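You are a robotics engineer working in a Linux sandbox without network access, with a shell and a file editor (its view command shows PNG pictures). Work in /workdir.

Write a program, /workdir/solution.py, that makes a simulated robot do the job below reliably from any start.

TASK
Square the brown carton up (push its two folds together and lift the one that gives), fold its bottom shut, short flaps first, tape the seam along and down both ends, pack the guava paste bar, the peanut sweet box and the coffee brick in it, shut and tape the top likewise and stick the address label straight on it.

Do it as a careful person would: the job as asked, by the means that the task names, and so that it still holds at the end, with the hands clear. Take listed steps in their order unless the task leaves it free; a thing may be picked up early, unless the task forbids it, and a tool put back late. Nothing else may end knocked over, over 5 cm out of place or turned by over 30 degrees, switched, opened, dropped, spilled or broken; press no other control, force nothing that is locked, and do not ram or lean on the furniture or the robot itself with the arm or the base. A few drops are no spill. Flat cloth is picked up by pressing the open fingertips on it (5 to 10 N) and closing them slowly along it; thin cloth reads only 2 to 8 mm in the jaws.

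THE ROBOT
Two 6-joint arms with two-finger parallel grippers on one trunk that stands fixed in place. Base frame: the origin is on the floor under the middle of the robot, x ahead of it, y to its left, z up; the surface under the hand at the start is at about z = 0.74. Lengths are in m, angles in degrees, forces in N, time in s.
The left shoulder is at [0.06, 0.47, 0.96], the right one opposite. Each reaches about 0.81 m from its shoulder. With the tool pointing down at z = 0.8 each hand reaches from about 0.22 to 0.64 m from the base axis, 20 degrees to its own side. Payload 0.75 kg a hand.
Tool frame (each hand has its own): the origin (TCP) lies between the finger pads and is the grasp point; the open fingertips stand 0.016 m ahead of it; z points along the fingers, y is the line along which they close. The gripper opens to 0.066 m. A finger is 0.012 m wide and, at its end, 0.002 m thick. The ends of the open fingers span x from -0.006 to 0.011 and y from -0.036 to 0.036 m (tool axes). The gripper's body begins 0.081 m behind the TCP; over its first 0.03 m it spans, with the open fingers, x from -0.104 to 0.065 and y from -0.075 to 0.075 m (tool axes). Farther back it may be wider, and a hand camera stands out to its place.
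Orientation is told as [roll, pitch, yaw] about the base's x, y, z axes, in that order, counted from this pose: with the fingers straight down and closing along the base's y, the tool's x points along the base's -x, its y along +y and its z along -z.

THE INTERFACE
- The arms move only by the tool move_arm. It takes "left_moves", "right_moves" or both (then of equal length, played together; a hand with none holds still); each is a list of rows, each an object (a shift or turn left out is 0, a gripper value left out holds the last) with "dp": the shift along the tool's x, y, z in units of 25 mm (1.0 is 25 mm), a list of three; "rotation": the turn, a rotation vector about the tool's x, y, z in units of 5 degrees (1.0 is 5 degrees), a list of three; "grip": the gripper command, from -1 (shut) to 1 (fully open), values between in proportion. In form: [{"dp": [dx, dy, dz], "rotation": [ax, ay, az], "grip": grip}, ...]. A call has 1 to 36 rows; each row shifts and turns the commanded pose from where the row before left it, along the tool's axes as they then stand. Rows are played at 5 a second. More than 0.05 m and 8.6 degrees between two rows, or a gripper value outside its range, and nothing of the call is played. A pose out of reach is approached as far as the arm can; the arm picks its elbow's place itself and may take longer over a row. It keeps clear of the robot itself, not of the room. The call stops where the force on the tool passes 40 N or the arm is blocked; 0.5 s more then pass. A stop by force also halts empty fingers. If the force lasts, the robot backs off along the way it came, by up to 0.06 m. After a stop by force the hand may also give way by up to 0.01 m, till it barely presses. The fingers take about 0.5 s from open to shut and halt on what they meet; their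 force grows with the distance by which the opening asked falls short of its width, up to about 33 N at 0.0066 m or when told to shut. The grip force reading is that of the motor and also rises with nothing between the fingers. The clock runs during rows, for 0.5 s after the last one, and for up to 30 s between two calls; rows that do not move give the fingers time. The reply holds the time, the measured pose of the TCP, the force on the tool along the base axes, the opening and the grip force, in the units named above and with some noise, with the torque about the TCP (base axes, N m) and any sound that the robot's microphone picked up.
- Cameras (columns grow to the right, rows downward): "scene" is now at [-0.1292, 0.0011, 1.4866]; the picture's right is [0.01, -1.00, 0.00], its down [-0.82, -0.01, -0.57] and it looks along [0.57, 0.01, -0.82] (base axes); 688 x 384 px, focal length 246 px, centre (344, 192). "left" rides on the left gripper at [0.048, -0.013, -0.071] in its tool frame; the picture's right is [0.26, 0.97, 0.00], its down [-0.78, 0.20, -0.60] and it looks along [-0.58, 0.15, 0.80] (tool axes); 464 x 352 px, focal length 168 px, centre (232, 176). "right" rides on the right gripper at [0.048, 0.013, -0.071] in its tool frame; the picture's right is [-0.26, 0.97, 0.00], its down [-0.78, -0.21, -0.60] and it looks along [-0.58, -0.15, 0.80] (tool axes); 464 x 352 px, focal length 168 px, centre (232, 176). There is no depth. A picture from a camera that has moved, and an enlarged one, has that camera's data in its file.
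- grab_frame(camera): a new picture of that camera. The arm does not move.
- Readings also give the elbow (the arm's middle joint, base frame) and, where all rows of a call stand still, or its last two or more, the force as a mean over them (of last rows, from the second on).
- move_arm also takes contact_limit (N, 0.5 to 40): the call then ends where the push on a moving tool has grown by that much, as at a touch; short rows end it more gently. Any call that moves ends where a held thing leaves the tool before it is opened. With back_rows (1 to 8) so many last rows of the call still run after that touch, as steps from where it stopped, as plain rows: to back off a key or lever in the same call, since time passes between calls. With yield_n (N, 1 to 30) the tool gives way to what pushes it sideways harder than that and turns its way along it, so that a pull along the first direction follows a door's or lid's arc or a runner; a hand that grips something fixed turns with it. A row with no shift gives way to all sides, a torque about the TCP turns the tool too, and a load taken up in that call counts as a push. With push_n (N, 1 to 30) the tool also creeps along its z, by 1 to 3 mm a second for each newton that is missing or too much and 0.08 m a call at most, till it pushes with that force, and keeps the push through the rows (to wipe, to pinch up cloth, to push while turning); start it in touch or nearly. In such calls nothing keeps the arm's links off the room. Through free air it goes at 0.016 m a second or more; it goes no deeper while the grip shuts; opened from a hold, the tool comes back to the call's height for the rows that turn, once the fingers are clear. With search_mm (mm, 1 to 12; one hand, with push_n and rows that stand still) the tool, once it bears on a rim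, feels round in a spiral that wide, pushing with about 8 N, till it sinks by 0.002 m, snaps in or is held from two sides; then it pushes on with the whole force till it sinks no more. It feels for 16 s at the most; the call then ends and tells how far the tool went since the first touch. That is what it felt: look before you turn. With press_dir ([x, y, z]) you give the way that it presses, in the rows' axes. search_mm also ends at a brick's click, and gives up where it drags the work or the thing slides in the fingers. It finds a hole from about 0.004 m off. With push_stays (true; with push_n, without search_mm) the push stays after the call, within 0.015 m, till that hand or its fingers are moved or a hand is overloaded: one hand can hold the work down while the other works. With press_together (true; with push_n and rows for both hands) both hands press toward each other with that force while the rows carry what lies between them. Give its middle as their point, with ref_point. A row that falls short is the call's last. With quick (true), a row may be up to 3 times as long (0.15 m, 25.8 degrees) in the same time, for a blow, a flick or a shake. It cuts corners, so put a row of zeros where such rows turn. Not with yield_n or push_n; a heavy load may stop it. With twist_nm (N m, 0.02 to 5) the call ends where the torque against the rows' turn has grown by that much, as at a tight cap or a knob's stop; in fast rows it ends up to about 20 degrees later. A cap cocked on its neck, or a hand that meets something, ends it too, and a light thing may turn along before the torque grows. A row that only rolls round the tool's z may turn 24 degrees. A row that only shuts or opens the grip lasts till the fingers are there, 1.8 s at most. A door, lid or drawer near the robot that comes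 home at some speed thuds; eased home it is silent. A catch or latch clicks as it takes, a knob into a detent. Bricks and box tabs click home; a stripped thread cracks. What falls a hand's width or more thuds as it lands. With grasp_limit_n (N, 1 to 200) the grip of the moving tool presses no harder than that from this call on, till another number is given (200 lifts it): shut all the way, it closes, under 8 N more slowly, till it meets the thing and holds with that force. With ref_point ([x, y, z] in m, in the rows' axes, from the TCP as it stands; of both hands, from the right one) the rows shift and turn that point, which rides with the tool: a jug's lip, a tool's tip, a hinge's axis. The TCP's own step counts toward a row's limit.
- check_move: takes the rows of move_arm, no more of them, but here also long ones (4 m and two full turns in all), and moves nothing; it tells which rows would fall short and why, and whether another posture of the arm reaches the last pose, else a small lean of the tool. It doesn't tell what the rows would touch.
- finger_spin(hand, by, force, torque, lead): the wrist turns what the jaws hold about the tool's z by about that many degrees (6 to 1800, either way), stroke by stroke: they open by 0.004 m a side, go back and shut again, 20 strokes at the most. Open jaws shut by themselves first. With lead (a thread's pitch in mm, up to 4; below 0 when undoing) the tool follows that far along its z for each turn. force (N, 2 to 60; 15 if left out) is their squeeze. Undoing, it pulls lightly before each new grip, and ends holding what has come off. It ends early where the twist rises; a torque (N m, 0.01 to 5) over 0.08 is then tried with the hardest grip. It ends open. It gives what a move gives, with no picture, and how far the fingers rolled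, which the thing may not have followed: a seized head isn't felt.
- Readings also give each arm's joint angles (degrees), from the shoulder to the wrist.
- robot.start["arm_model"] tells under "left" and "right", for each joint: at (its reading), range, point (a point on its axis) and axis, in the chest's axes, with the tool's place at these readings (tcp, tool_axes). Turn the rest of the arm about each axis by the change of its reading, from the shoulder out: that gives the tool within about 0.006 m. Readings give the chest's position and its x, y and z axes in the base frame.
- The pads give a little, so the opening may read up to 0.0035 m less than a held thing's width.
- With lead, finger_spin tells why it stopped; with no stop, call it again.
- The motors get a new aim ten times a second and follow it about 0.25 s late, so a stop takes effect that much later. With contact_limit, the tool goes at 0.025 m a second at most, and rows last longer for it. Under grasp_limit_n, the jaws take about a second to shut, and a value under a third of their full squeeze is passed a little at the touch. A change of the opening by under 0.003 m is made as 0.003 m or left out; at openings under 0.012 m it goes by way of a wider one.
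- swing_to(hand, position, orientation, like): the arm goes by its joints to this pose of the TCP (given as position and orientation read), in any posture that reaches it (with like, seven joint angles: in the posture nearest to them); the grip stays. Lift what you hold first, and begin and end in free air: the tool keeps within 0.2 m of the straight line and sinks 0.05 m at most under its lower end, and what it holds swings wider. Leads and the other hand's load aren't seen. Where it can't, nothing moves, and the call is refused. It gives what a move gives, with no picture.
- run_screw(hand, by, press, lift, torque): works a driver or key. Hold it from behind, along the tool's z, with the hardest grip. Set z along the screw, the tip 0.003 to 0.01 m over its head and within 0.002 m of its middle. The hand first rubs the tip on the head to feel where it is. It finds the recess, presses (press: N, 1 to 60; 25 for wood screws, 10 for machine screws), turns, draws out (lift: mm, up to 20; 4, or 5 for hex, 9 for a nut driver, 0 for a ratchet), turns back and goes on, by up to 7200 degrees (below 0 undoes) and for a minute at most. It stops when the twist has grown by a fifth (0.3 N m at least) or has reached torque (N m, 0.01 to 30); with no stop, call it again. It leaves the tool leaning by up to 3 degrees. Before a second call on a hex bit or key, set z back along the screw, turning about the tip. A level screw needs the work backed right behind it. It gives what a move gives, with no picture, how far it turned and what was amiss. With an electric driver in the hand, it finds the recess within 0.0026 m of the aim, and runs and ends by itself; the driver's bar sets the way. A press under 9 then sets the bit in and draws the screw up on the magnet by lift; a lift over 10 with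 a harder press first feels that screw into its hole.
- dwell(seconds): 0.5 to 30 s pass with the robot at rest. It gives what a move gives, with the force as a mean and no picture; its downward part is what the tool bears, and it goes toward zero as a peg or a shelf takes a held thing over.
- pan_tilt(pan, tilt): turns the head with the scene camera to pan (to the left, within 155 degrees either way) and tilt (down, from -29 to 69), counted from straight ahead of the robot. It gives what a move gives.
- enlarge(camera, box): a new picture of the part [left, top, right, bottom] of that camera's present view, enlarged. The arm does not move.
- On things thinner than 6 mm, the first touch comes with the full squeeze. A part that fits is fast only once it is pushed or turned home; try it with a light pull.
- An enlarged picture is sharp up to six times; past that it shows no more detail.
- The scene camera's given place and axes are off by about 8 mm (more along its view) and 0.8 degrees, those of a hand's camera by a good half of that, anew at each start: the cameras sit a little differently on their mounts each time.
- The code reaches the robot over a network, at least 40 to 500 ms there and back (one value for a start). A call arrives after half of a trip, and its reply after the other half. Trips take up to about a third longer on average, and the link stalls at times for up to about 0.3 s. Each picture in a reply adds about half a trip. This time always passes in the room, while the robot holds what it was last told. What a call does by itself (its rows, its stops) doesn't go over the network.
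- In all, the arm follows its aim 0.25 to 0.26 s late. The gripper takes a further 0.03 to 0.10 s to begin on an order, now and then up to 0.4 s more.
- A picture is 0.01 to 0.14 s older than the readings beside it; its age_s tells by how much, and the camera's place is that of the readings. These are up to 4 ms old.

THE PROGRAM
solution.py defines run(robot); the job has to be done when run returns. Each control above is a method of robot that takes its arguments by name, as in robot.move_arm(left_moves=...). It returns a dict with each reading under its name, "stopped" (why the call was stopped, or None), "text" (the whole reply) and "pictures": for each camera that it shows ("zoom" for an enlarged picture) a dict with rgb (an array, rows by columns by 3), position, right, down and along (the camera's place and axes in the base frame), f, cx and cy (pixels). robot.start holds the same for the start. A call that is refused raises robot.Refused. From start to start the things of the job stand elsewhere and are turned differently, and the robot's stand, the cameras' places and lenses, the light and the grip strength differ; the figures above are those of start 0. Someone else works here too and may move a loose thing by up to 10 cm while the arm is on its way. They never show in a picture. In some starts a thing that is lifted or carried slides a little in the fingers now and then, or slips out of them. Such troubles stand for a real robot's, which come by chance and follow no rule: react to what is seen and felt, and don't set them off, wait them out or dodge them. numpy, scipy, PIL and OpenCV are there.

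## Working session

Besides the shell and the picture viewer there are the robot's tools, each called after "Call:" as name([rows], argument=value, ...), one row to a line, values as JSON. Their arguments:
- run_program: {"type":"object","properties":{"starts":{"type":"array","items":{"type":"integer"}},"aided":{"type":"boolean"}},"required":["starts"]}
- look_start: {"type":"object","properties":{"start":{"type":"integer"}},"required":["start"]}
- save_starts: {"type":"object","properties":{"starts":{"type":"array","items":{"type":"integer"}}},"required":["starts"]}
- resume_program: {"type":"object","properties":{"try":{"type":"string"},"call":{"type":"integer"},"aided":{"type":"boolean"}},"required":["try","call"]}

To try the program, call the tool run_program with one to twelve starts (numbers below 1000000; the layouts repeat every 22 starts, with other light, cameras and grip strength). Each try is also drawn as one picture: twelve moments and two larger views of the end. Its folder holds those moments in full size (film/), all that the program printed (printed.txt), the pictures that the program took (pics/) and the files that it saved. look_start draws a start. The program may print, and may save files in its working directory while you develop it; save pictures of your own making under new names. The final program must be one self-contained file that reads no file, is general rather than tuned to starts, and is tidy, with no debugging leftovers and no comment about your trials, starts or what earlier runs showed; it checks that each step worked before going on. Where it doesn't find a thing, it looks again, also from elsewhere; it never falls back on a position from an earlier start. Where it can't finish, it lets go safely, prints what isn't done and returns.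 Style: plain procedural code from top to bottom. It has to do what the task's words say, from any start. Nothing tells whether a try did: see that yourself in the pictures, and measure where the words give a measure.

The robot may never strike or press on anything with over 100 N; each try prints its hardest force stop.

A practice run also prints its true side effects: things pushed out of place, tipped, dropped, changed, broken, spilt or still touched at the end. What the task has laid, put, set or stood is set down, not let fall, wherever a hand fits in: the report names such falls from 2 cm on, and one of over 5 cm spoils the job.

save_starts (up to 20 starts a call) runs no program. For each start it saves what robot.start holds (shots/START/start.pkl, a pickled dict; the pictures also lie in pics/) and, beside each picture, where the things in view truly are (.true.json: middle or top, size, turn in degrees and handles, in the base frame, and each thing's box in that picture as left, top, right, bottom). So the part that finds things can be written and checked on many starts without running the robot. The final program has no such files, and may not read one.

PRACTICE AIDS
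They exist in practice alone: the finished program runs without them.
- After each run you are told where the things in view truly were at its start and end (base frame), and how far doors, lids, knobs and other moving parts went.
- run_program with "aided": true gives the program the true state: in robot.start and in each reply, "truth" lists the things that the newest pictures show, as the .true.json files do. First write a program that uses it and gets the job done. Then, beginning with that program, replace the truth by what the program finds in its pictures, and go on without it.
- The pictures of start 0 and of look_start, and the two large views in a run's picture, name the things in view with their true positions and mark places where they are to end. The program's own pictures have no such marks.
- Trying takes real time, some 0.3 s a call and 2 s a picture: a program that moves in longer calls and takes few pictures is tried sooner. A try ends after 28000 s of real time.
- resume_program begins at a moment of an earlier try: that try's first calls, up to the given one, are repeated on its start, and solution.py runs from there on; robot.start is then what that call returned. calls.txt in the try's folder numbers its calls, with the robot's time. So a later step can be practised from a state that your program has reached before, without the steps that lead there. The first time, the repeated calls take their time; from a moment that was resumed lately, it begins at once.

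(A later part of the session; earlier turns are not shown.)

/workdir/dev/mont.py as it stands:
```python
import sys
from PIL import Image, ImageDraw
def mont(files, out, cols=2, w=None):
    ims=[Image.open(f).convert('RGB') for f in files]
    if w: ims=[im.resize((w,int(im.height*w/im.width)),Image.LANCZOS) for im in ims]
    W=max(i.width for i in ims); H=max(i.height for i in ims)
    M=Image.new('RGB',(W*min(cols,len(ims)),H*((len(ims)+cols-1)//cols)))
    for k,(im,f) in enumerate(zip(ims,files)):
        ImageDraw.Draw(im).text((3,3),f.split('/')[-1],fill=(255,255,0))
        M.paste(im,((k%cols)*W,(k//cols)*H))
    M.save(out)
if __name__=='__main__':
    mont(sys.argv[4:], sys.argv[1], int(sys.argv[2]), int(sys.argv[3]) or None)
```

View /tmp/m.png

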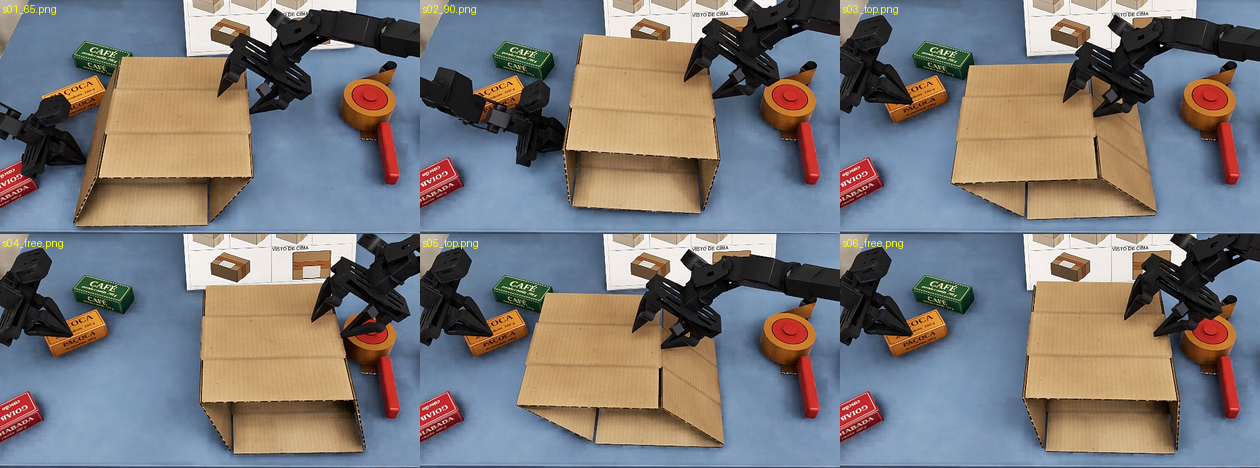

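```bash
cd /workdir/dev; ls; cat core.py
```

```text
core.py
dbg.py
e1.py
e10.py
e2.py
e3.py
e4.py
e5.py
e6.py
e7.py
e8.py
e9.py
fit1.py
fit2.py
fit3.py
g1.py
g2.py
g3.py
g4.py
gl.py
k1.py
last.sh
lib0.py
lib1.py
mont.py
rect.py
sq.py
tr.py
import re
import numpy as np
import cv2
from scipy.spatial.transform import Rotation as Rot

X, Y, Z = np.eye(3)
DOWN = np.diag([-1.0, 1.0, -1.0])
HANDS = ('left', 'right')
SHOULDER = {'left': np.array([0.06, 0.47, 0.96]), 'right': np.array([0.06, -0.47, 0.96])}
TABLE = 0.74
TIP = 0.0155
STIFFNESS = np.array([78.0, 750.0, 700.0, 33.0, 110.0, 8.0])
S = {}


class Trouble(Exception):
    """A step could not be done."""


# ---------------------------------------------------------------- geometry

def V(*a):
    return np.array(a, float)


def unit(v):
    return np.asarray(v, float) / np.linalg.norm(v)


def rot(axis, deg):
    return cv2.Rodrigues(unit(axis) * np.radians(deg))[0]


def rotvec(R):
    return Rot.from_matrix(R).as_rotvec(degrees=True)


def wrap(a, period=360.0):
    return (a + period / 2) % period - period / 2


def heading(v):
    return np.degrees(np.arctan2(v[1], v[0]))


def along(deg):
    return V(np.cos(np.radians(deg)), np.sin(np.radians(deg)), 0)


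def frame(z, y):
    """Tool axes with the fingers along z, closing as nearly as may be along y."""
    z = unit(z)
    y = unit(y - z * (z @ y))
    return np.stack([np.cross(y, z), y, z], 1)


def aim(azimuth, tilt, roll=0.0):
    """Tool axes with the fingers tilted from straight down toward the azimuth."""
    return rot(Z, azimuth) @ rot(Y, -tilt) @ DOWN @ rot(Z, roll)


def tip(p, R):
    """The pose that puts the middle of the fingertips at p."""
    return p - TIP * R[:, 2], R


def between(a, b, t):
    return a[0] + (b[0] - a[0]) * t, a[1] @ Rot.from_rotvec(rotvec(a[1].T @ b[1]) * t, degrees=True).as_matrix()


def forward(h, q):
    """Pose of the TCP at the joint angles q."""
    R, p = rot(Z, q[0]) @ rot(Y, q[1]), SHOULDER[h]
    p = p + R @ V(0.06, 0, 0.3)
    R = R @ rot(Y, q[2])
    p = p + 0.3 * R[:, 2]
    R = R @ rot(Z, q[3]) @ rot(Y, q[4]) @ rot(Z, q[5])
    return p + 0.2 * R[:, 2], R


def joints(h, pose, near=np.zeros(6)):
    """Joint angles for a pose, with the wrist in the posture nearest to `near`."""
    p, R = pose
    w = p - 0.2 * R[:, 2] - SHOULDER[h]
    d = np.clip(np.linalg.norm(w), 0.05, 0.6055)
    lift = np.degrees(np.arctan2(np.hypot(w[0], w[1]), w[2]))
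    upper = lift - np.degrees(np.arccos((0.0036 + d * d) / (0.61188 * d)))
    lower = lift + np.degrees(np.arccos((d * d - 0.0036) / (0.6 * d)))
    M = (rot(Z, heading(w)) @ rot(Y, lower)).T @ R
    bend, a = np.degrees(np.arccos(np.clip(M[2, 2], -1, 1))), heading(M[:, 2])
    if abs(wrap(a - near[3])) > 90:
        a, bend = a + 180, -bend
    a = near[3] + wrap(a - near[3])
    roll = heading(((rot(Z, a) @ rot(Y, bend)).T @ M)[:, 0])
    return V(heading(w), upper - 11.31, lower - upper + 11.31, a, bend, near[5] + wrap(roll - near[5]))


def margin(h, pose, near=np.zeros(6)):
    """Degrees that the tightest joint has to spare at a pose."""
    q = joints(h, pose, near)
    return min(68 - q[1], q[2] - 24, 165 - q[2], 172 - abs(q[3]), 123 - q[4], q[4] + 100, 172 - abs(q[5]))


# ---------------------------------------------------------------- arms

def take(reply):
    if 'left_position' in reply:
        S['r'] = reply
    note(reply)
    return reply


def now(h):
    r = S['r']
    return V(*r[h + '_position']), Rot.from_euler('xyz', r[h + '_orientation'], degrees=True).as_matrix() @ DOWN


def force(h):
    return V(*S['r'][h + '_force'])


def width(h):
    return S['r'][h + '_gripper_width']


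def read_joints(h):
    q = np.delete(S['r'][h + '_joint angles'], 2) * (V(-1, 1, 1, -1, 1, -1) if h == 'left' else 1)
    return joints(h, now(h), q)


def torques(h, q, push):
    """Joint torques with which the fingertips push with the given force."""
    R, p, axes, points = np.eye(3), SHOULDER[h], [], []
    for axis, angle, link in zip((Z, Y, Y, Z, Y, Z), q, (0 * Z, V(0.06, 0, 0.3), 0.3 * Z, 0 * Z, (0.2 + TIP) * Z, 0 * Z)):
        axes.append(R @ axis)
        points.append(p)
        R = R @ rot(axis, angle)
        p = p + R @ link
    return np.cross(axes, p - np.array(points)) @ push


def lead(h, q):
    """What the command has to lie beyond the joint angles q, for sag, friction and the push asked."""
    upper, hand = 0.306 * np.sin(np.radians(q[1] + 11.3)), 0.15 * np.sin(np.radians(q[1] + q[2] + q[4]))
    drag = V(0.15, 0.52 + 1.6 * max(upper, 0), 0.52, 0.22, 0.27, 0.25)
    sag = V(0, -0.45 - 3.3 * upper - 1.9 * hand, -0.4, 0, -0.15 - 1.6 * hand, 0)
    return drag * S['slip'][h] + sag + S['bias'][h] + np.degrees(torques(h, q, S['push'][h]) / STIFFNESS)


def adopt(h):
    """Take the place where the hand is for the place where it should be."""
    S['goal'][h], S['q'][h] = now(h), read_joints(h)


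def begin(robot):
    S.update(robot=robot, goal={}, q={}, cmd={}, slip={}, bias={}, push={})
    take(robot.start)
    for h in HANDS:
        S['slip'][h], S['bias'][h], S['push'][h] = np.zeros(6), np.zeros(6), np.zeros(3)
        adopt(h)
        S['cmd'][h] = forward(h, S['q'][h] + lead(h, S['q'][h]))


def play(paths, grips, push=None, **options):
    """Play poses at five a second, easing over to the push asked. Returns why it was cut short, or None."""
    count = len(next(iter(paths.values())))
    steps = {h: (f - S['push'][h]) / count for h, f in (push or {}).items()}
    for first in range(0, count, 36):
        sent, rows = {}, {}
        for h, path in paths.items():
            sent[h], rows[h + '_moves'] = [S['cmd'][h]], []
            for pose in path[first:first + 36]:
                q = joints(h, pose, S['q'][h])
                check_reach(h, pose, q)
                S['push'][h] = S['push'][h] + steps.get(h, 0)
                S['slip'][h] = np.clip(S['slip'][h] + (q - S['q'][h]) / 0.2, -1, 1)
                (p, R), (p1, R1) = sent[h][-1], forward(h, q + lead(h, q))
                row = {'dp': (R.T @ (p1 - p) / 0.025).tolist(), 'rotation': (rotvec(R.T @ R1) / 5).tolist()}
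                if h in grips:
                    row['grip'] = float(grips[h])
                rows[h + '_moves'].append(row)
                sent[h].append((p1, R1))
                S['q'][h], S['goal'][h], S['cmd'][h] = q, pose, (p1, R1)
        reply = take(S['robot'].move_arm(**rows, **options))
        why = reply['stopped'] or next((key for key in reply if 'out of reach' in key), None)
        if why:
            said(why)
            row = re.search(r'row (\d+)', why)
            for h in paths:
                adopt(h)
                S['push'][h] = np.zeros(3)
                if not reply['stopped']:
                    S['cmd'][h] = forward(h, S['q'][h] + lead(h, S['q'][h]))
                elif row and "row's line" in why:
                    k = min(int(row.group(1)), len(sent[h]) - 1)
                    (a, _), (b, R) = sent[h][k - 1], sent[h][k]
                    S['cmd'][h] = a + (b - a) * ((now(h)[0] - a) @ (b - a)) / ((b - a) @ (b - a) + 1e-9), R
                else:
                    S['cmd'][h] = now(h)
            return why
    return None


def move(left=None, right=None, speed=0.18, turn=35, grips=None, hold=0, **options):
    """Move one or both hands in straight lines through a pose or a list of poses."""
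    ways = {h: w if isinstance(w, list) else [w] for h, w in zip(HANDS, (left, right)) if w is not None}
    paths, last = {h: [] for h in ways}, dict(S['goal'])
    for k in range(max(len(w) for w in ways.values())):
        goal = {h: w[min(k, len(w) - 1)] for h, w in ways.items()}
        n = max(max(np.linalg.norm(goal[h][0] - last[h][0]) / speed,
                    np.linalg.norm(rotvec(last[h][1].T @ goal[h][1])) / turn) for h in ways)
        n = max(1, int(np.ceil(5 * n - 1e-6)))
        for h in ways:
            paths[h] += [between(last[h], goal[h], (i + 1) / n) for i in range(n)]
        last.update(goal)
    return play({h: paths[h] + [last[h]] * hold for h in ways}, grips or {}, **options)


def go(h, way, grip=None, push=None, **options):
    return move(**{h: way}, grips=None if grip is None else {h: grip}, push=None if push is None else {h: push}, **options)


def shift(h, d, **options):
    return go(h, (S['goal'][h][0] + d, S['goal'][h][1]), **options)


def grip(h, value, **options):
    return play({h: [S['goal'][h]]}, {h: value}, **options)


def touch(h, d, limit=9):
    """Move on along d until something is felt. Returns whether it was."""
    return shift(h, d, speed=0.02, contact_limit=limit) is not None


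def learn(*hands):
    """In free air: learn by how much the joints miss their aim, and allow for it from now on."""
    for h in hands:
        miss = S['q'][h] - joints(h, now(h), S['q'][h])
        if abs(S['q'][h][4]) < 15:
            miss[5], miss[3] = miss[5] + miss[3], 0
        S['bias'][h] = np.clip(S['bias'][h] + miss, -5, 5)


def lag(h):
    """From where the hand is to where it should be."""
    return S['goal'][h][0] - now(h)[0]


# ---------------------------------------------------------------- cameras

def project(P, p):
    d = np.asarray(p, float) - P['position']
    z = d @ P['along']
    return np.stack([P['cx'] + P['f'] * (d @ P['right']) / z, P['cy'] + P['f'] * (d @ P['down']) / z], -1)


def picture(camera):
    return take(S['robot'].grab_frame(camera=camera))['pictures'][camera]


def zoom(camera, P, p, times):
    """An enlarged picture round the point p; P is the camera's whole view."""
    size = V(*P['rgb'].shape[1::-1])
    half = size / times / 2
    c = np.clip(project(P, p), half, size - half)
    return take(S['robot'].enlarge(camera=camera, box=[*map(float, c - half), *map(float, c + half)]))['pictures']['zoom']
```

```bash
cd /workdir/dev; cat dbg.py; cat sq.py; cat e10.py; cat last.sh; cat gl.py
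```

```text
import json
np.set_printoptions(precision=4, suppress=True, linewidth=200)
T = {}
def note(r):
    for t in r.get('truth', []): T[t['name'].replace('brown carton ', '')] = dict(t, at=S['r']['clock'])
def said(why):
    S['stops'] = S.get('stops', 0) + ('40 N' in why or 'reach' in why or 'blocked' in why or 'passed its' in why)
    if S['stops'] > 3: raise SystemExit('too many stops')
    if 'touch' not in why and 'grown' not in why: print('  stop:', re.sub(r'stopped in |the force on the tool |; the commanded.*| by as much as was asked|\(the readings.*?\)', '', why))
def check_reach(h, pose, q):
    if margin(h, pose, q) < -3 and S.get('warned') != S['r']['clock']: print('  !reach', h, pose[0], q.round()); S['warned'] = S['r']['clock']
def snap(name, p=(0.42, 0.03, 0.85), k=3, cam='scene'):
    if cam == 'scene' and 'P' not in S: S['P'] = picture(cam)
    P = picture(cam) if k == 1 else zoom(cam, S['P'] if cam == 'scene' else picture(cam), p, k)
    keep(name, P); return P
def plain(v):
    if isinstance(v, dict): return {k: plain(x) for k, x in v.items()}
    if isinstance(v, (list, tuple)): return [plain(x) for x in v]
    return v.tolist() if isinstance(v, (np.ndarray, np.generic)) else v
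def keep(name, P, **extra):
    S['n'] = S.get('n', 0) + 1
    cv2.imwrite('s%02d_%s.png' % (S['n'], name), P['rgb'][..., ::-1])
    json.dump(plain({k: v for k, v in P.items() if k != 'rgb'} | {'truth': T, 'extra': extra, 'r': {k: v for k, v in S['r'].items() if k.startswith(('left', 'right', 'clock'))}}), open('s%02d_%s.json' % (S['n'], name), 'w'))
def sh(tag, *hs, a=False):
    t = ' '.join('|%s %s lag %s F%s' % (h[0], ' '.join('%.0f' % (1000*x) for x in now(h)[0]), ','.join('%.0f' % (1000*x) for x in lag(h)), ','.join('%.0f' % x for x in force(h))) + (' w%.1f' % (1000*width(h)) if 0.001 < width(h) < 0.064 else '') for h in hs)
    print('%s %.0fs %s %s' % (tag, S['r']['clock'], t, angles() if a else ''))
def angles():
    if not T: return ''
    return ' '.join('%s=%.0f' % (''.join(w[0] for w in k.split()), t['now']) for k, t in sorted(T.items(), key=lambda kv: kv[0].split()[::-1]) if 'now' in t and t['at'] == S['r']['clock'] and abs(t['now']) > 0.9 and k != 'back wall') + ' in%s %s' % ([round(1000*x) for x in T['inside']['top']], T['inside']['yaw'])
def lowest(h):
    p, R = now(h); w = width(h) / 2 + 0.002
    return min((p + R @ V(x, y, TIP))[2] for x in (-0.006, 0.006) for y in (-w, w))
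LOG = []
def rec(tag=''):
    LOG.append(plain({'tag': tag, **{h: {'qc': joints(h, S['cmd'][h], S['q'][h]), 'qg': S['q'][h], 'qm': joints(h, now(h), S['q'][h]), 'w': S['r'][h + '_force'] + S['r'][h + '_moment']} for h in HANDS}}))
    json.dump(LOG, open('log.json', 'w'))
def carton_truth():
    u = along(T['inside']['yaw'] + 90)
    return V(*T['inside']['top'][:2], 0.74) + 0.045 * u, u, np.cross(Z, u)

# ---------------------------------------------------------------- squaring

def stop_pose(c, yaw, tilt, out=0.0, up=0.0):
    """The left hand's shut fingers against the left fold of the lying carton."""
    u = along(yaw)
    return tip(c + (0.122 + out) * along(yaw + 90) + (0.0015 + up) * Z, frame(rot(u, -tilt) @ -Z, u))


def hook_pose(c, yaw, angle, out=0.0, up=0.0):
    """The right hand's open jaws over the right fold, when that is raised by the angle."""
    u, v = along(yaw), along(yaw + 90)
    tilt, lean, roll = (np.interp(angle, (0, 50, 88, 125), k) for k in ((25, 25, 9, 6), (0, 10, 22, 25), (15, 0, 0, 0)))
    R = rot(u, tilt) @ rot(Z, yaw + roll) @ DOWN @ rot(Y, -lean)
    wall = rot(u, -angle) @ -v
    edge = c - 0.12 * v + 0.0035 * Z + 0.17 * wall + 0.0035 * np.cross(u, wall)
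    under = rot(u, min(tilt, 90 - angle)) @ -Z
    return tip(edge + 0.006 * under - out * v + up * Z + 0.033 * R[:, 1], R)


def square(c, yaw):
    def squeeze(f, left, right):
        return {'left': -f * along(yaw + 90) - left * Z, 'right': f * along(yaw + 90) - right * Z}
    move(left=[stop_pose(c, yaw, 15, 0.02, z) for z in (0.1, 0.03)], right=[hook_pose(c, yaw, 2, 0.015, z) for z in (0.1, 0.03)],
         grips={'left': -1, 'right': 1})
    learn(*HANDS)
    move(left=stop_pose(c, yaw, 15, 0.02, 0.012), right=hook_pose(c, yaw, 2, 0.015, 0.012), speed=0.05)
    dz = {}
    for h in HANDS:
        start = S['goal'][h][0][2]
        touch(h, -0.022 * Z)
        dz[h] = now(h)[0][2] - start + 0.012
    print(dz)
    left, right = stop_pose(c, yaw, 15, 0, dz['left'] - 0.001), hook_pose(c, yaw, 2, 0, dz['right'] - 0.003)
    move(left, right, speed=0.04, push=squeeze(3, 3, 4)); sh('touch',*HANDS,a=True)
    move(left, right, push=squeeze(16, 3, 3), hold=4); sh('pushed',*HANDS,a=True)
    for angle, f in ((6, 16), (12, 16), (22, 12), (35, 6), (50, 3), (65, 2)):
        move(stop_pose(c, yaw, 15 + 0.4 * angle, 0, dz['left']), hook_pose(c, yaw, angle, 0, dz['right']), speed=0.06, push=squeeze(f, 3, 0))
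        if angle in (12,65): sh('arc%d'%angle,*HANDS,a=True)
        if angle==12 and T['left wall']['now']<6: raise SystemExit
    c, yaw = V(0.42, 0.0, TABLE), 0.0
    move(stop_pose(c, yaw, 50, 0.002, 0.012), hook_pose(c, yaw, 72, 0, dz['right']), speed=0.08, push=squeeze(2, 0, 0)); sh('slid',*HANDS,a=True)
    move(stop_pose(c, yaw, 55, 0.002, 0.015), hook_pose(c, yaw, 90, 0, dz['right']), speed=0.06); sh('90',*HANDS,a=True)
    go('right', hook_pose(c, yaw, 92, 0, dz['right']), push=squeeze(2, 0, 9)['right'], hold=2); sh('press',*HANDS,a=True)
    go('left', [stop_pose(c, yaw, 50, 0.02, 0.07), stop_pose(c, yaw, 40, 0.15, 0.15)], push=0 * Z); sh('alone','right',a=True)
    for angle, f in ((100, 8), (110, 4), (118, 3), (125, 3)):
        go('right', hook_pose(c, yaw, angle, 0, dz['right']), push=-f * Z, speed=0.06); sh('over%d'%angle,'right',a=True)
    go('right', [hook_pose(c, yaw, a, 0, z) for a, z in ((115, 0.002), (105, 0.004), (95, 0.006), (85, 0.01))], push=0 * Z, speed=0.06)
    go('right', hook_pose(c, yaw, 85, 0.03, 0.06)); sh('free','right',a=True)


# ---------------------------------------------------------------- turning the carton over

def clamp_pose(side, middle, axis, spread, slant, reach):
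    """A hand's open fingertips on the wall that lies `reach` from the middle, side by side along `spread`."""
    R = rot(spread, side * slant) @ frame(-side * axis, side * spread)
    return tip(middle + side * (reach + 0.006 * abs(np.sin(np.radians(slant)))) * axis, R)


def stand(c, yaw):
    def hands(middle, yaw, pitch, slants, reach=0.1235):
        Q = rot(Z, yaw) @ rot(Y, pitch)
        return {h: clamp_pose(side, middle, Q @ Y, Q @ X, slant, reach) for h, side, slant in zip(HANDS, (1, -1), slants)}
    def squeeze(f, yaw):
        return {'left': -f * along(yaw + 90), 'right': f * along(yaw + 90)}
    m = c + 0.0885 * Z
    move(**hands(m + 0.08 * Z, yaw, 0, (35, 35), 0.17), grips={'left': 0.8, 'right': 0.8})
    move(**hands(m, yaw, 0, (35, 35), 0.145)); learn(*HANDS)
    move(**hands(m, yaw, 0, (35, 35)), speed=0.04)
    move(**hands(m, yaw, 0, (35, 35)), push=squeeze(7, yaw), hold=3); sh('clamp',*HANDS,a=True)
    high = V(0.43, 0, TABLE + 0.19)
    move(**hands(high, 0, 0, (25, 5)), push=squeeze(7, 0), speed=0.08); sh('high',*HANDS,a=True)
    way = [hands(high, 0, p, (20, 0)) for p in (30, 60, 90)]
    move(**{h: [w[h] for w in way] for h in HANDS}, turn=30); sh('pitched',*HANDS,a=True); snap('pitched')
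    for y in (16, 32, 48, 65):
        move(**hands(high, y, 90, (20 + 35 * y / 65, -55 * y / 65)), push=squeeze(7, y), speed=0.08)
    sh('yawed',*HANDS,a=True); print(S['q'])
    low = V(0.43, 0, TABLE + 0.137)
    move(**hands(low, 65, 90, (55, -55)), speed=0.05); sh('low',*HANDS,a=True); snap('low')
    move(**hands(low, 65, 90, (55, -55), 0.145), push=squeeze(0, 0), speed=0.04)
    move(**{h: (S['goal'][h][0] - 0.08 * S['goal'][h][1][:, 2] + 0.1 * Z, S['goal'][h][1]) for h in HANDS}); sh('free',a=True); snap('stood')
def run(robot):
    begin(robot)
    take(robot.pan_tilt(pan=0,tilt=48))
    c,u,v=carton_truth()
    square(c,heading(u))
    snap('square'); c,u,v=carton_truth()
    stand(c,heading(u))
#!/bin/bash
# last.sh [head-lines] [cols] [width]: print + montage of newest run
d=$(ls -d /workdir/runs/*/ | sort | tail -1); cd $d; echo $d; date +%H:%M
[ "${1:-0}" != 0 ] && head -n $1 printed.txt | cut -c1-200
ls s[0-9]*.png >/dev/null 2>&1 && python3 /workdir/dev/mont.py /tmp/m.png ${2:-3} ${3:-520} s[0-9]*.png
exit 0
ROLLER=V(0.1415,-0.0505,0); GRIP=V(-0.047,-0.018,-0.006)
def gun_truth():
    t=T['red tape gun']; return V(*t['centre']), rot(Z,t['yaw'])
def gun_axes(az,psi):
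    a=along(az); t=np.cross(Z,a); gx=-Z*np.cos(np.radians(psi))-t*np.sin(np.radians(psi)); return np.stack([gx,np.cross(-a,gx),-a],1)
def hand(roller,az,psi,al):
    G=gun_axes(az,psi)
    return roller+G@(GRIP-ROLLER), G@rot(Y,-al)@DOWN@rot(Z,180)
def gt():
    t=T['red tape gun']; print('  gun',t['centre'],t['yaw'],t['tilt'],t['handles'], {k:v for k,v in t.items() if k not in ('centre','yaw','tilt','handles','name','size','foot_top_z','box','at')}, [k for k in T if 'tape' in k][1:])
```

View /workdir/start0/pics/000_scene.png

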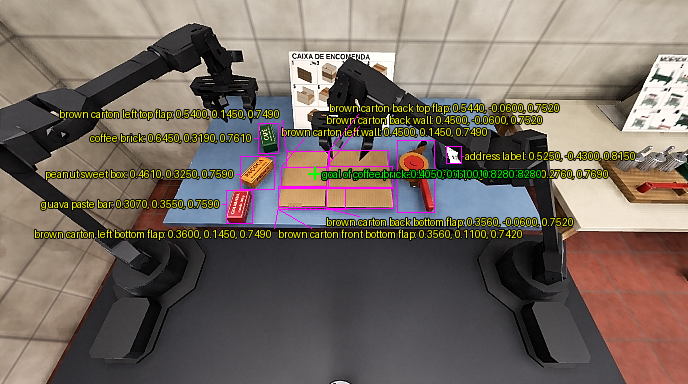

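```bash
cd /workdir; cat shots/5/pics/*scene*.true.json | python3 -c "
import json,sys
for t in json.load(sys.stdin): print(t)" ; cat dev/e8.py; cat runs/021_start5/printed.txt; cat runs/022_start5/printed.txt
```

```text
time_s
things
def run(robot):
    begin(robot)
    take(robot.pan_tilt(pan=0,tilt=48))
    c,u,v=carton_truth(); yaw=heading(u); dz={'left':0,'right':0}
    def stop(c,yaw,tilt=15,out=0,up=0):
        u=along(yaw); v=np.cross(Z,u)
        return tip(c+(0.122+out)*v+(0.0015+up+dz['left'])*Z,frame(rot(u,-tilt)@-Z,u))
    def hook(c,yaw,th,tilt,d,out=0,up=0,roll=0):
        u=along(yaw); v=np.cross(Z,u); t=np.radians(th)
        R=rot(u,tilt)@rot(Z,yaw+roll)@DOWN
        K=c-0.122*v+0.17*(Z*np.sin(t)-v*np.cos(t))
        p=K-d*Z+d*np.tan(np.radians(min(tilt,90-th)))*v-out*v+(up+dz['right'])*Z
        return tip(p+0.033*R[:,1],R)
    def sq(f,down=0,yaw=yaw,dl=3):
        v=along(yaw+90); return {'left':-f*v-dl*Z,'right':f*v-down*Z}
    move(left=[stop(c,yaw,15,0.02,z) for z in (0.1,0.03)],right=[hook(c,yaw,0,25,0,0.015,z,15) for z in (0.1,0.03)],grips={'left':-1,'right':1}); learn(*HANDS)
    a={'left':stop(c,yaw,15,0.02),'right':hook(c,yaw,0,25,0,0.015,0,15)}
    move(**{h:(g[0]+0.012*Z,g[1]) for h,g in a.items()},speed=0.05)
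    for h in HANDS:
        touch(h,-0.022*Z); dz[h]=now(h)[0][2]-a[h][0][2]; sh('table',h)
    print(dz)
    move(left=stop(c,yaw),right=hook(c,yaw,0,25,0,0,0,15),speed=0.04,push=sq(3,3)); sh('touch',*HANDS,a=True)
    move(left=stop(c,yaw),right=hook(c,yaw,0,25,0,0,0,15),push=sq(16,2),hold=4); sh('pushed',*HANDS,a=True)
    for th,f in [(5,16),(12,16),(22,12),(35,6),(50,3),(65,2)]:
        move(left=stop(c,yaw,15+th*0.4),right=hook(c,yaw,th,25+th*0.1,0.002+th*0.0003,roll=max(0,15-th*0.3)),push=sq(f),speed=0.06); sh('arc%d'%th,*HANDS,a=True)
        if th==12 and T['left wall']['now']<6: return
    snap('65')
    c,yaw=V(0.41,0,TABLE),0
    move(left=stop(c,yaw,50,0,0.012),right=hook(c,yaw,75,32,0.025),push=sq(2,0,0,0),speed=0.08); sh('slid',*HANDS,a=True)
    move(left=stop(c,yaw,55,0,0.02),right=hook(c,yaw,88,32,0.035),push=sq(2,0,0,0),speed=0.06); sh('88',*HANDS,a=True)
    go('right',hook(c,yaw,90,32,0.035),push=sq(2,7,0)['right'],hold=2); sh('press',*HANDS,a=True); snap('90')
    go('left',[stop(c,yaw,50,0.03,0.07),stop(c,yaw,40,0.15,0.15)],push=0*Z); sh('alone','right',a=True)
    for top in (120,140):
        if T['left wall']['now']<50: return
        go('right',[hook(c,yaw,th,32,0.035) for th in np.linspace(95,top,5)],push=sq(1,5,0)['right'],speed=0.08,hold=2); sh('top%d'%top,'right',a=True)
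        snap('top')
        go('right',[hook(c,yaw,th,32,0.035) for th in np.linspace(top,top-45,4)],push=sq(0,2,0)['right'],speed=0.08); sh('back','right',a=True)
        go('right',hook(c,yaw,top-45,32,0.035,0.04,0.03),push=0*Z,speed=0.05); sh('free',a=True)
        take(robot.dwell(seconds=3)); sh('later',a=True); snap('free')
        th=T['left wall']['now']
        if th<50 or top==140: return
        go('right',[hook(c,yaw,th,32,0.035,0.015,0.02),hook(c,yaw,th,32,0.035)],speed=0.05)
        go('right',hook(c,yaw,max(90,th),32,0.035),push=sq(1,7,0)['right'],speed=0.05); sh('again','right',a=True)
  stop: row 5 (left hand): changed
table 7s |l 383 296 756 lag 0,0,0 F-2,1,5 
  stop: row 6 (right hand): changed
table 9s |r 378 -139 766 lag 0,0,0 F-0,-0,2 
{'left': np.float64(-0.0003718503074805479), 'right': np.float64(-0.001418961190400303)}
touch 10s |l 385 273 758 lag 2,2,-2 F-5,3,3 |r 375 -119 772 lag 3,-2,-6 F-4,-6,3 lw=2 in[342, 148, 829] -90.0
pushed 12s |l 386 272 757 lag 1,3,-1 F-3,17,7 |r 377 -118 772 lag 2,-3,-6 F-5,-18,8 lw=2 in[342, 148, 829] -90.0
arc5 13s |l 385 273 756 lag 2,3,-0 F4,14,7 |r 376 -118 779 lag 4,-0,-1 F1,-15,-7 lw=4 in[342, 148, 829] -90.0
arc12 14s |l 384 274 756 lag 3,2,-0 F2,15,6 |r 378 -116 798 lag 3,1,-2 F-1,-17,-5 lw=10 in[341, 149, 829] -90.0
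arc22 15s |l 384 276 756 lag 3,1,-0 F-1,12,6 |r 387 -105 832 lag -5,1,-10 F0,-13,-2 lw=23 in[344, 148, 829] -89.0
arc35 16s |l 384 279 755 lag 3,-0,-1 F-1,8,8 |r 391 -88 863 lag -7,4,-10 F-0,-8,-1 lw=35 in[346, 149, 830] -89.0
arc50 18s |l 386 283 755 lag 1,-4,-1 F-1,6,7 |r 400 -60 894 lag -13,8,-12 F-6,-15,8 lw=49 in[350, 152, 830] -88.0
arc65 19s |l 386 285 755 lag 1,-4,-2 F-2,3,13 |r 400 -20 921 lag -13,6,-19 F-5,-12,9 lw=66 in[351, 151, 831] -88.0
slid 22s |l 418 148 761 lag -8,-15,2 F-6,12,4 |r 417 -142 927 lag -7,3,-19 F5,-2,8 lw=73 rw=73 in[379, 14, 836] -91.0
88 23s |l 414 146 768 lag -4,-11,2 F2,6,2 |r 419 -102 937 lag -9,-5,-33 F-5,-8,21 lw=91 rw=91 in[378, 8, 840] -90.0
press 24s |l 414 146 768 lag -4,-11,2 F1,6,2 |r 419 -97 938 lag -9,-5,-33 F-6,-7,22 lw=92 rw=92 in[378, 8, 840] -90.0
alone 26s |r 419 -97 938 lag -9,-5,-33 F-5,-6,24 lw=86 rw=86 in[377, 18, 828] -90.0
top120 28s |r 410 -29 896 lag -0,-9,-15 F2,2,8 lw=132 rw=132 in[370, -42, 828] -88.0
back 31s |r 408 -128 917 lag 3,-9,-19 F5,6,8 lw=119 rw=119 in[367, -108, 828] -89.0
free 33s  lw=107 rw=107 in[366, -129, 832] -89.0
later 36s  lw=107 rw=107 in[366, -128, 832] -89.0
again 40s |r 408 -56 910 lag 2,-8,-13 F-4,-3,7 ftf=1 lw=124 rw=124 in[366, -50, 830] -89.0
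top140 43s |r 422 -8 890 lag -12,-6,-47 F-14,-18,31 ftf=1 lw=135 rw=135 in[382, -25, 828] -92.0
back 46s |r 409 -90 911 lag 1,-1,-8 F6,6,-1 ftf=1 lw=123 rw=123 in[368, -81, 828] -91.0
free 48s  ftf=1 lw=100 rw=100 in[368, -81, 828] -91.0
later 51s  ftf=1 lw=99 rw=99 in[368, -81, 828] -91.0
  stop: row 5 (left hand): changed
  stop: row 6 (right hand): changed
{'left': np.float64(-0.00037185030748055833), 'right': np.float64(-0.002141506022231298)}
touch 11s |l 387 275 757 lag 0,0,-2 F-6,5,4 |r 378 -116 770 lag 1,0,-7 F-4,-8,4 lw=2 in[342, 150, 829] -89.0
pushed 12s |l 388 274 757 lag -1,1,-2 F-6,19,10 |r 379 -116 769 lag -0,-0,-6 F-5,-20,10 lw=2 in[343, 150, 829] -89.0
arc12 14s |l 386 273 756 lag 1,3,-0 F-0,14,6 |r 379 -118 797 lag 1,5,-2 F6,-10,-5 lw=2 in[342, 153, 837] -90.0
```

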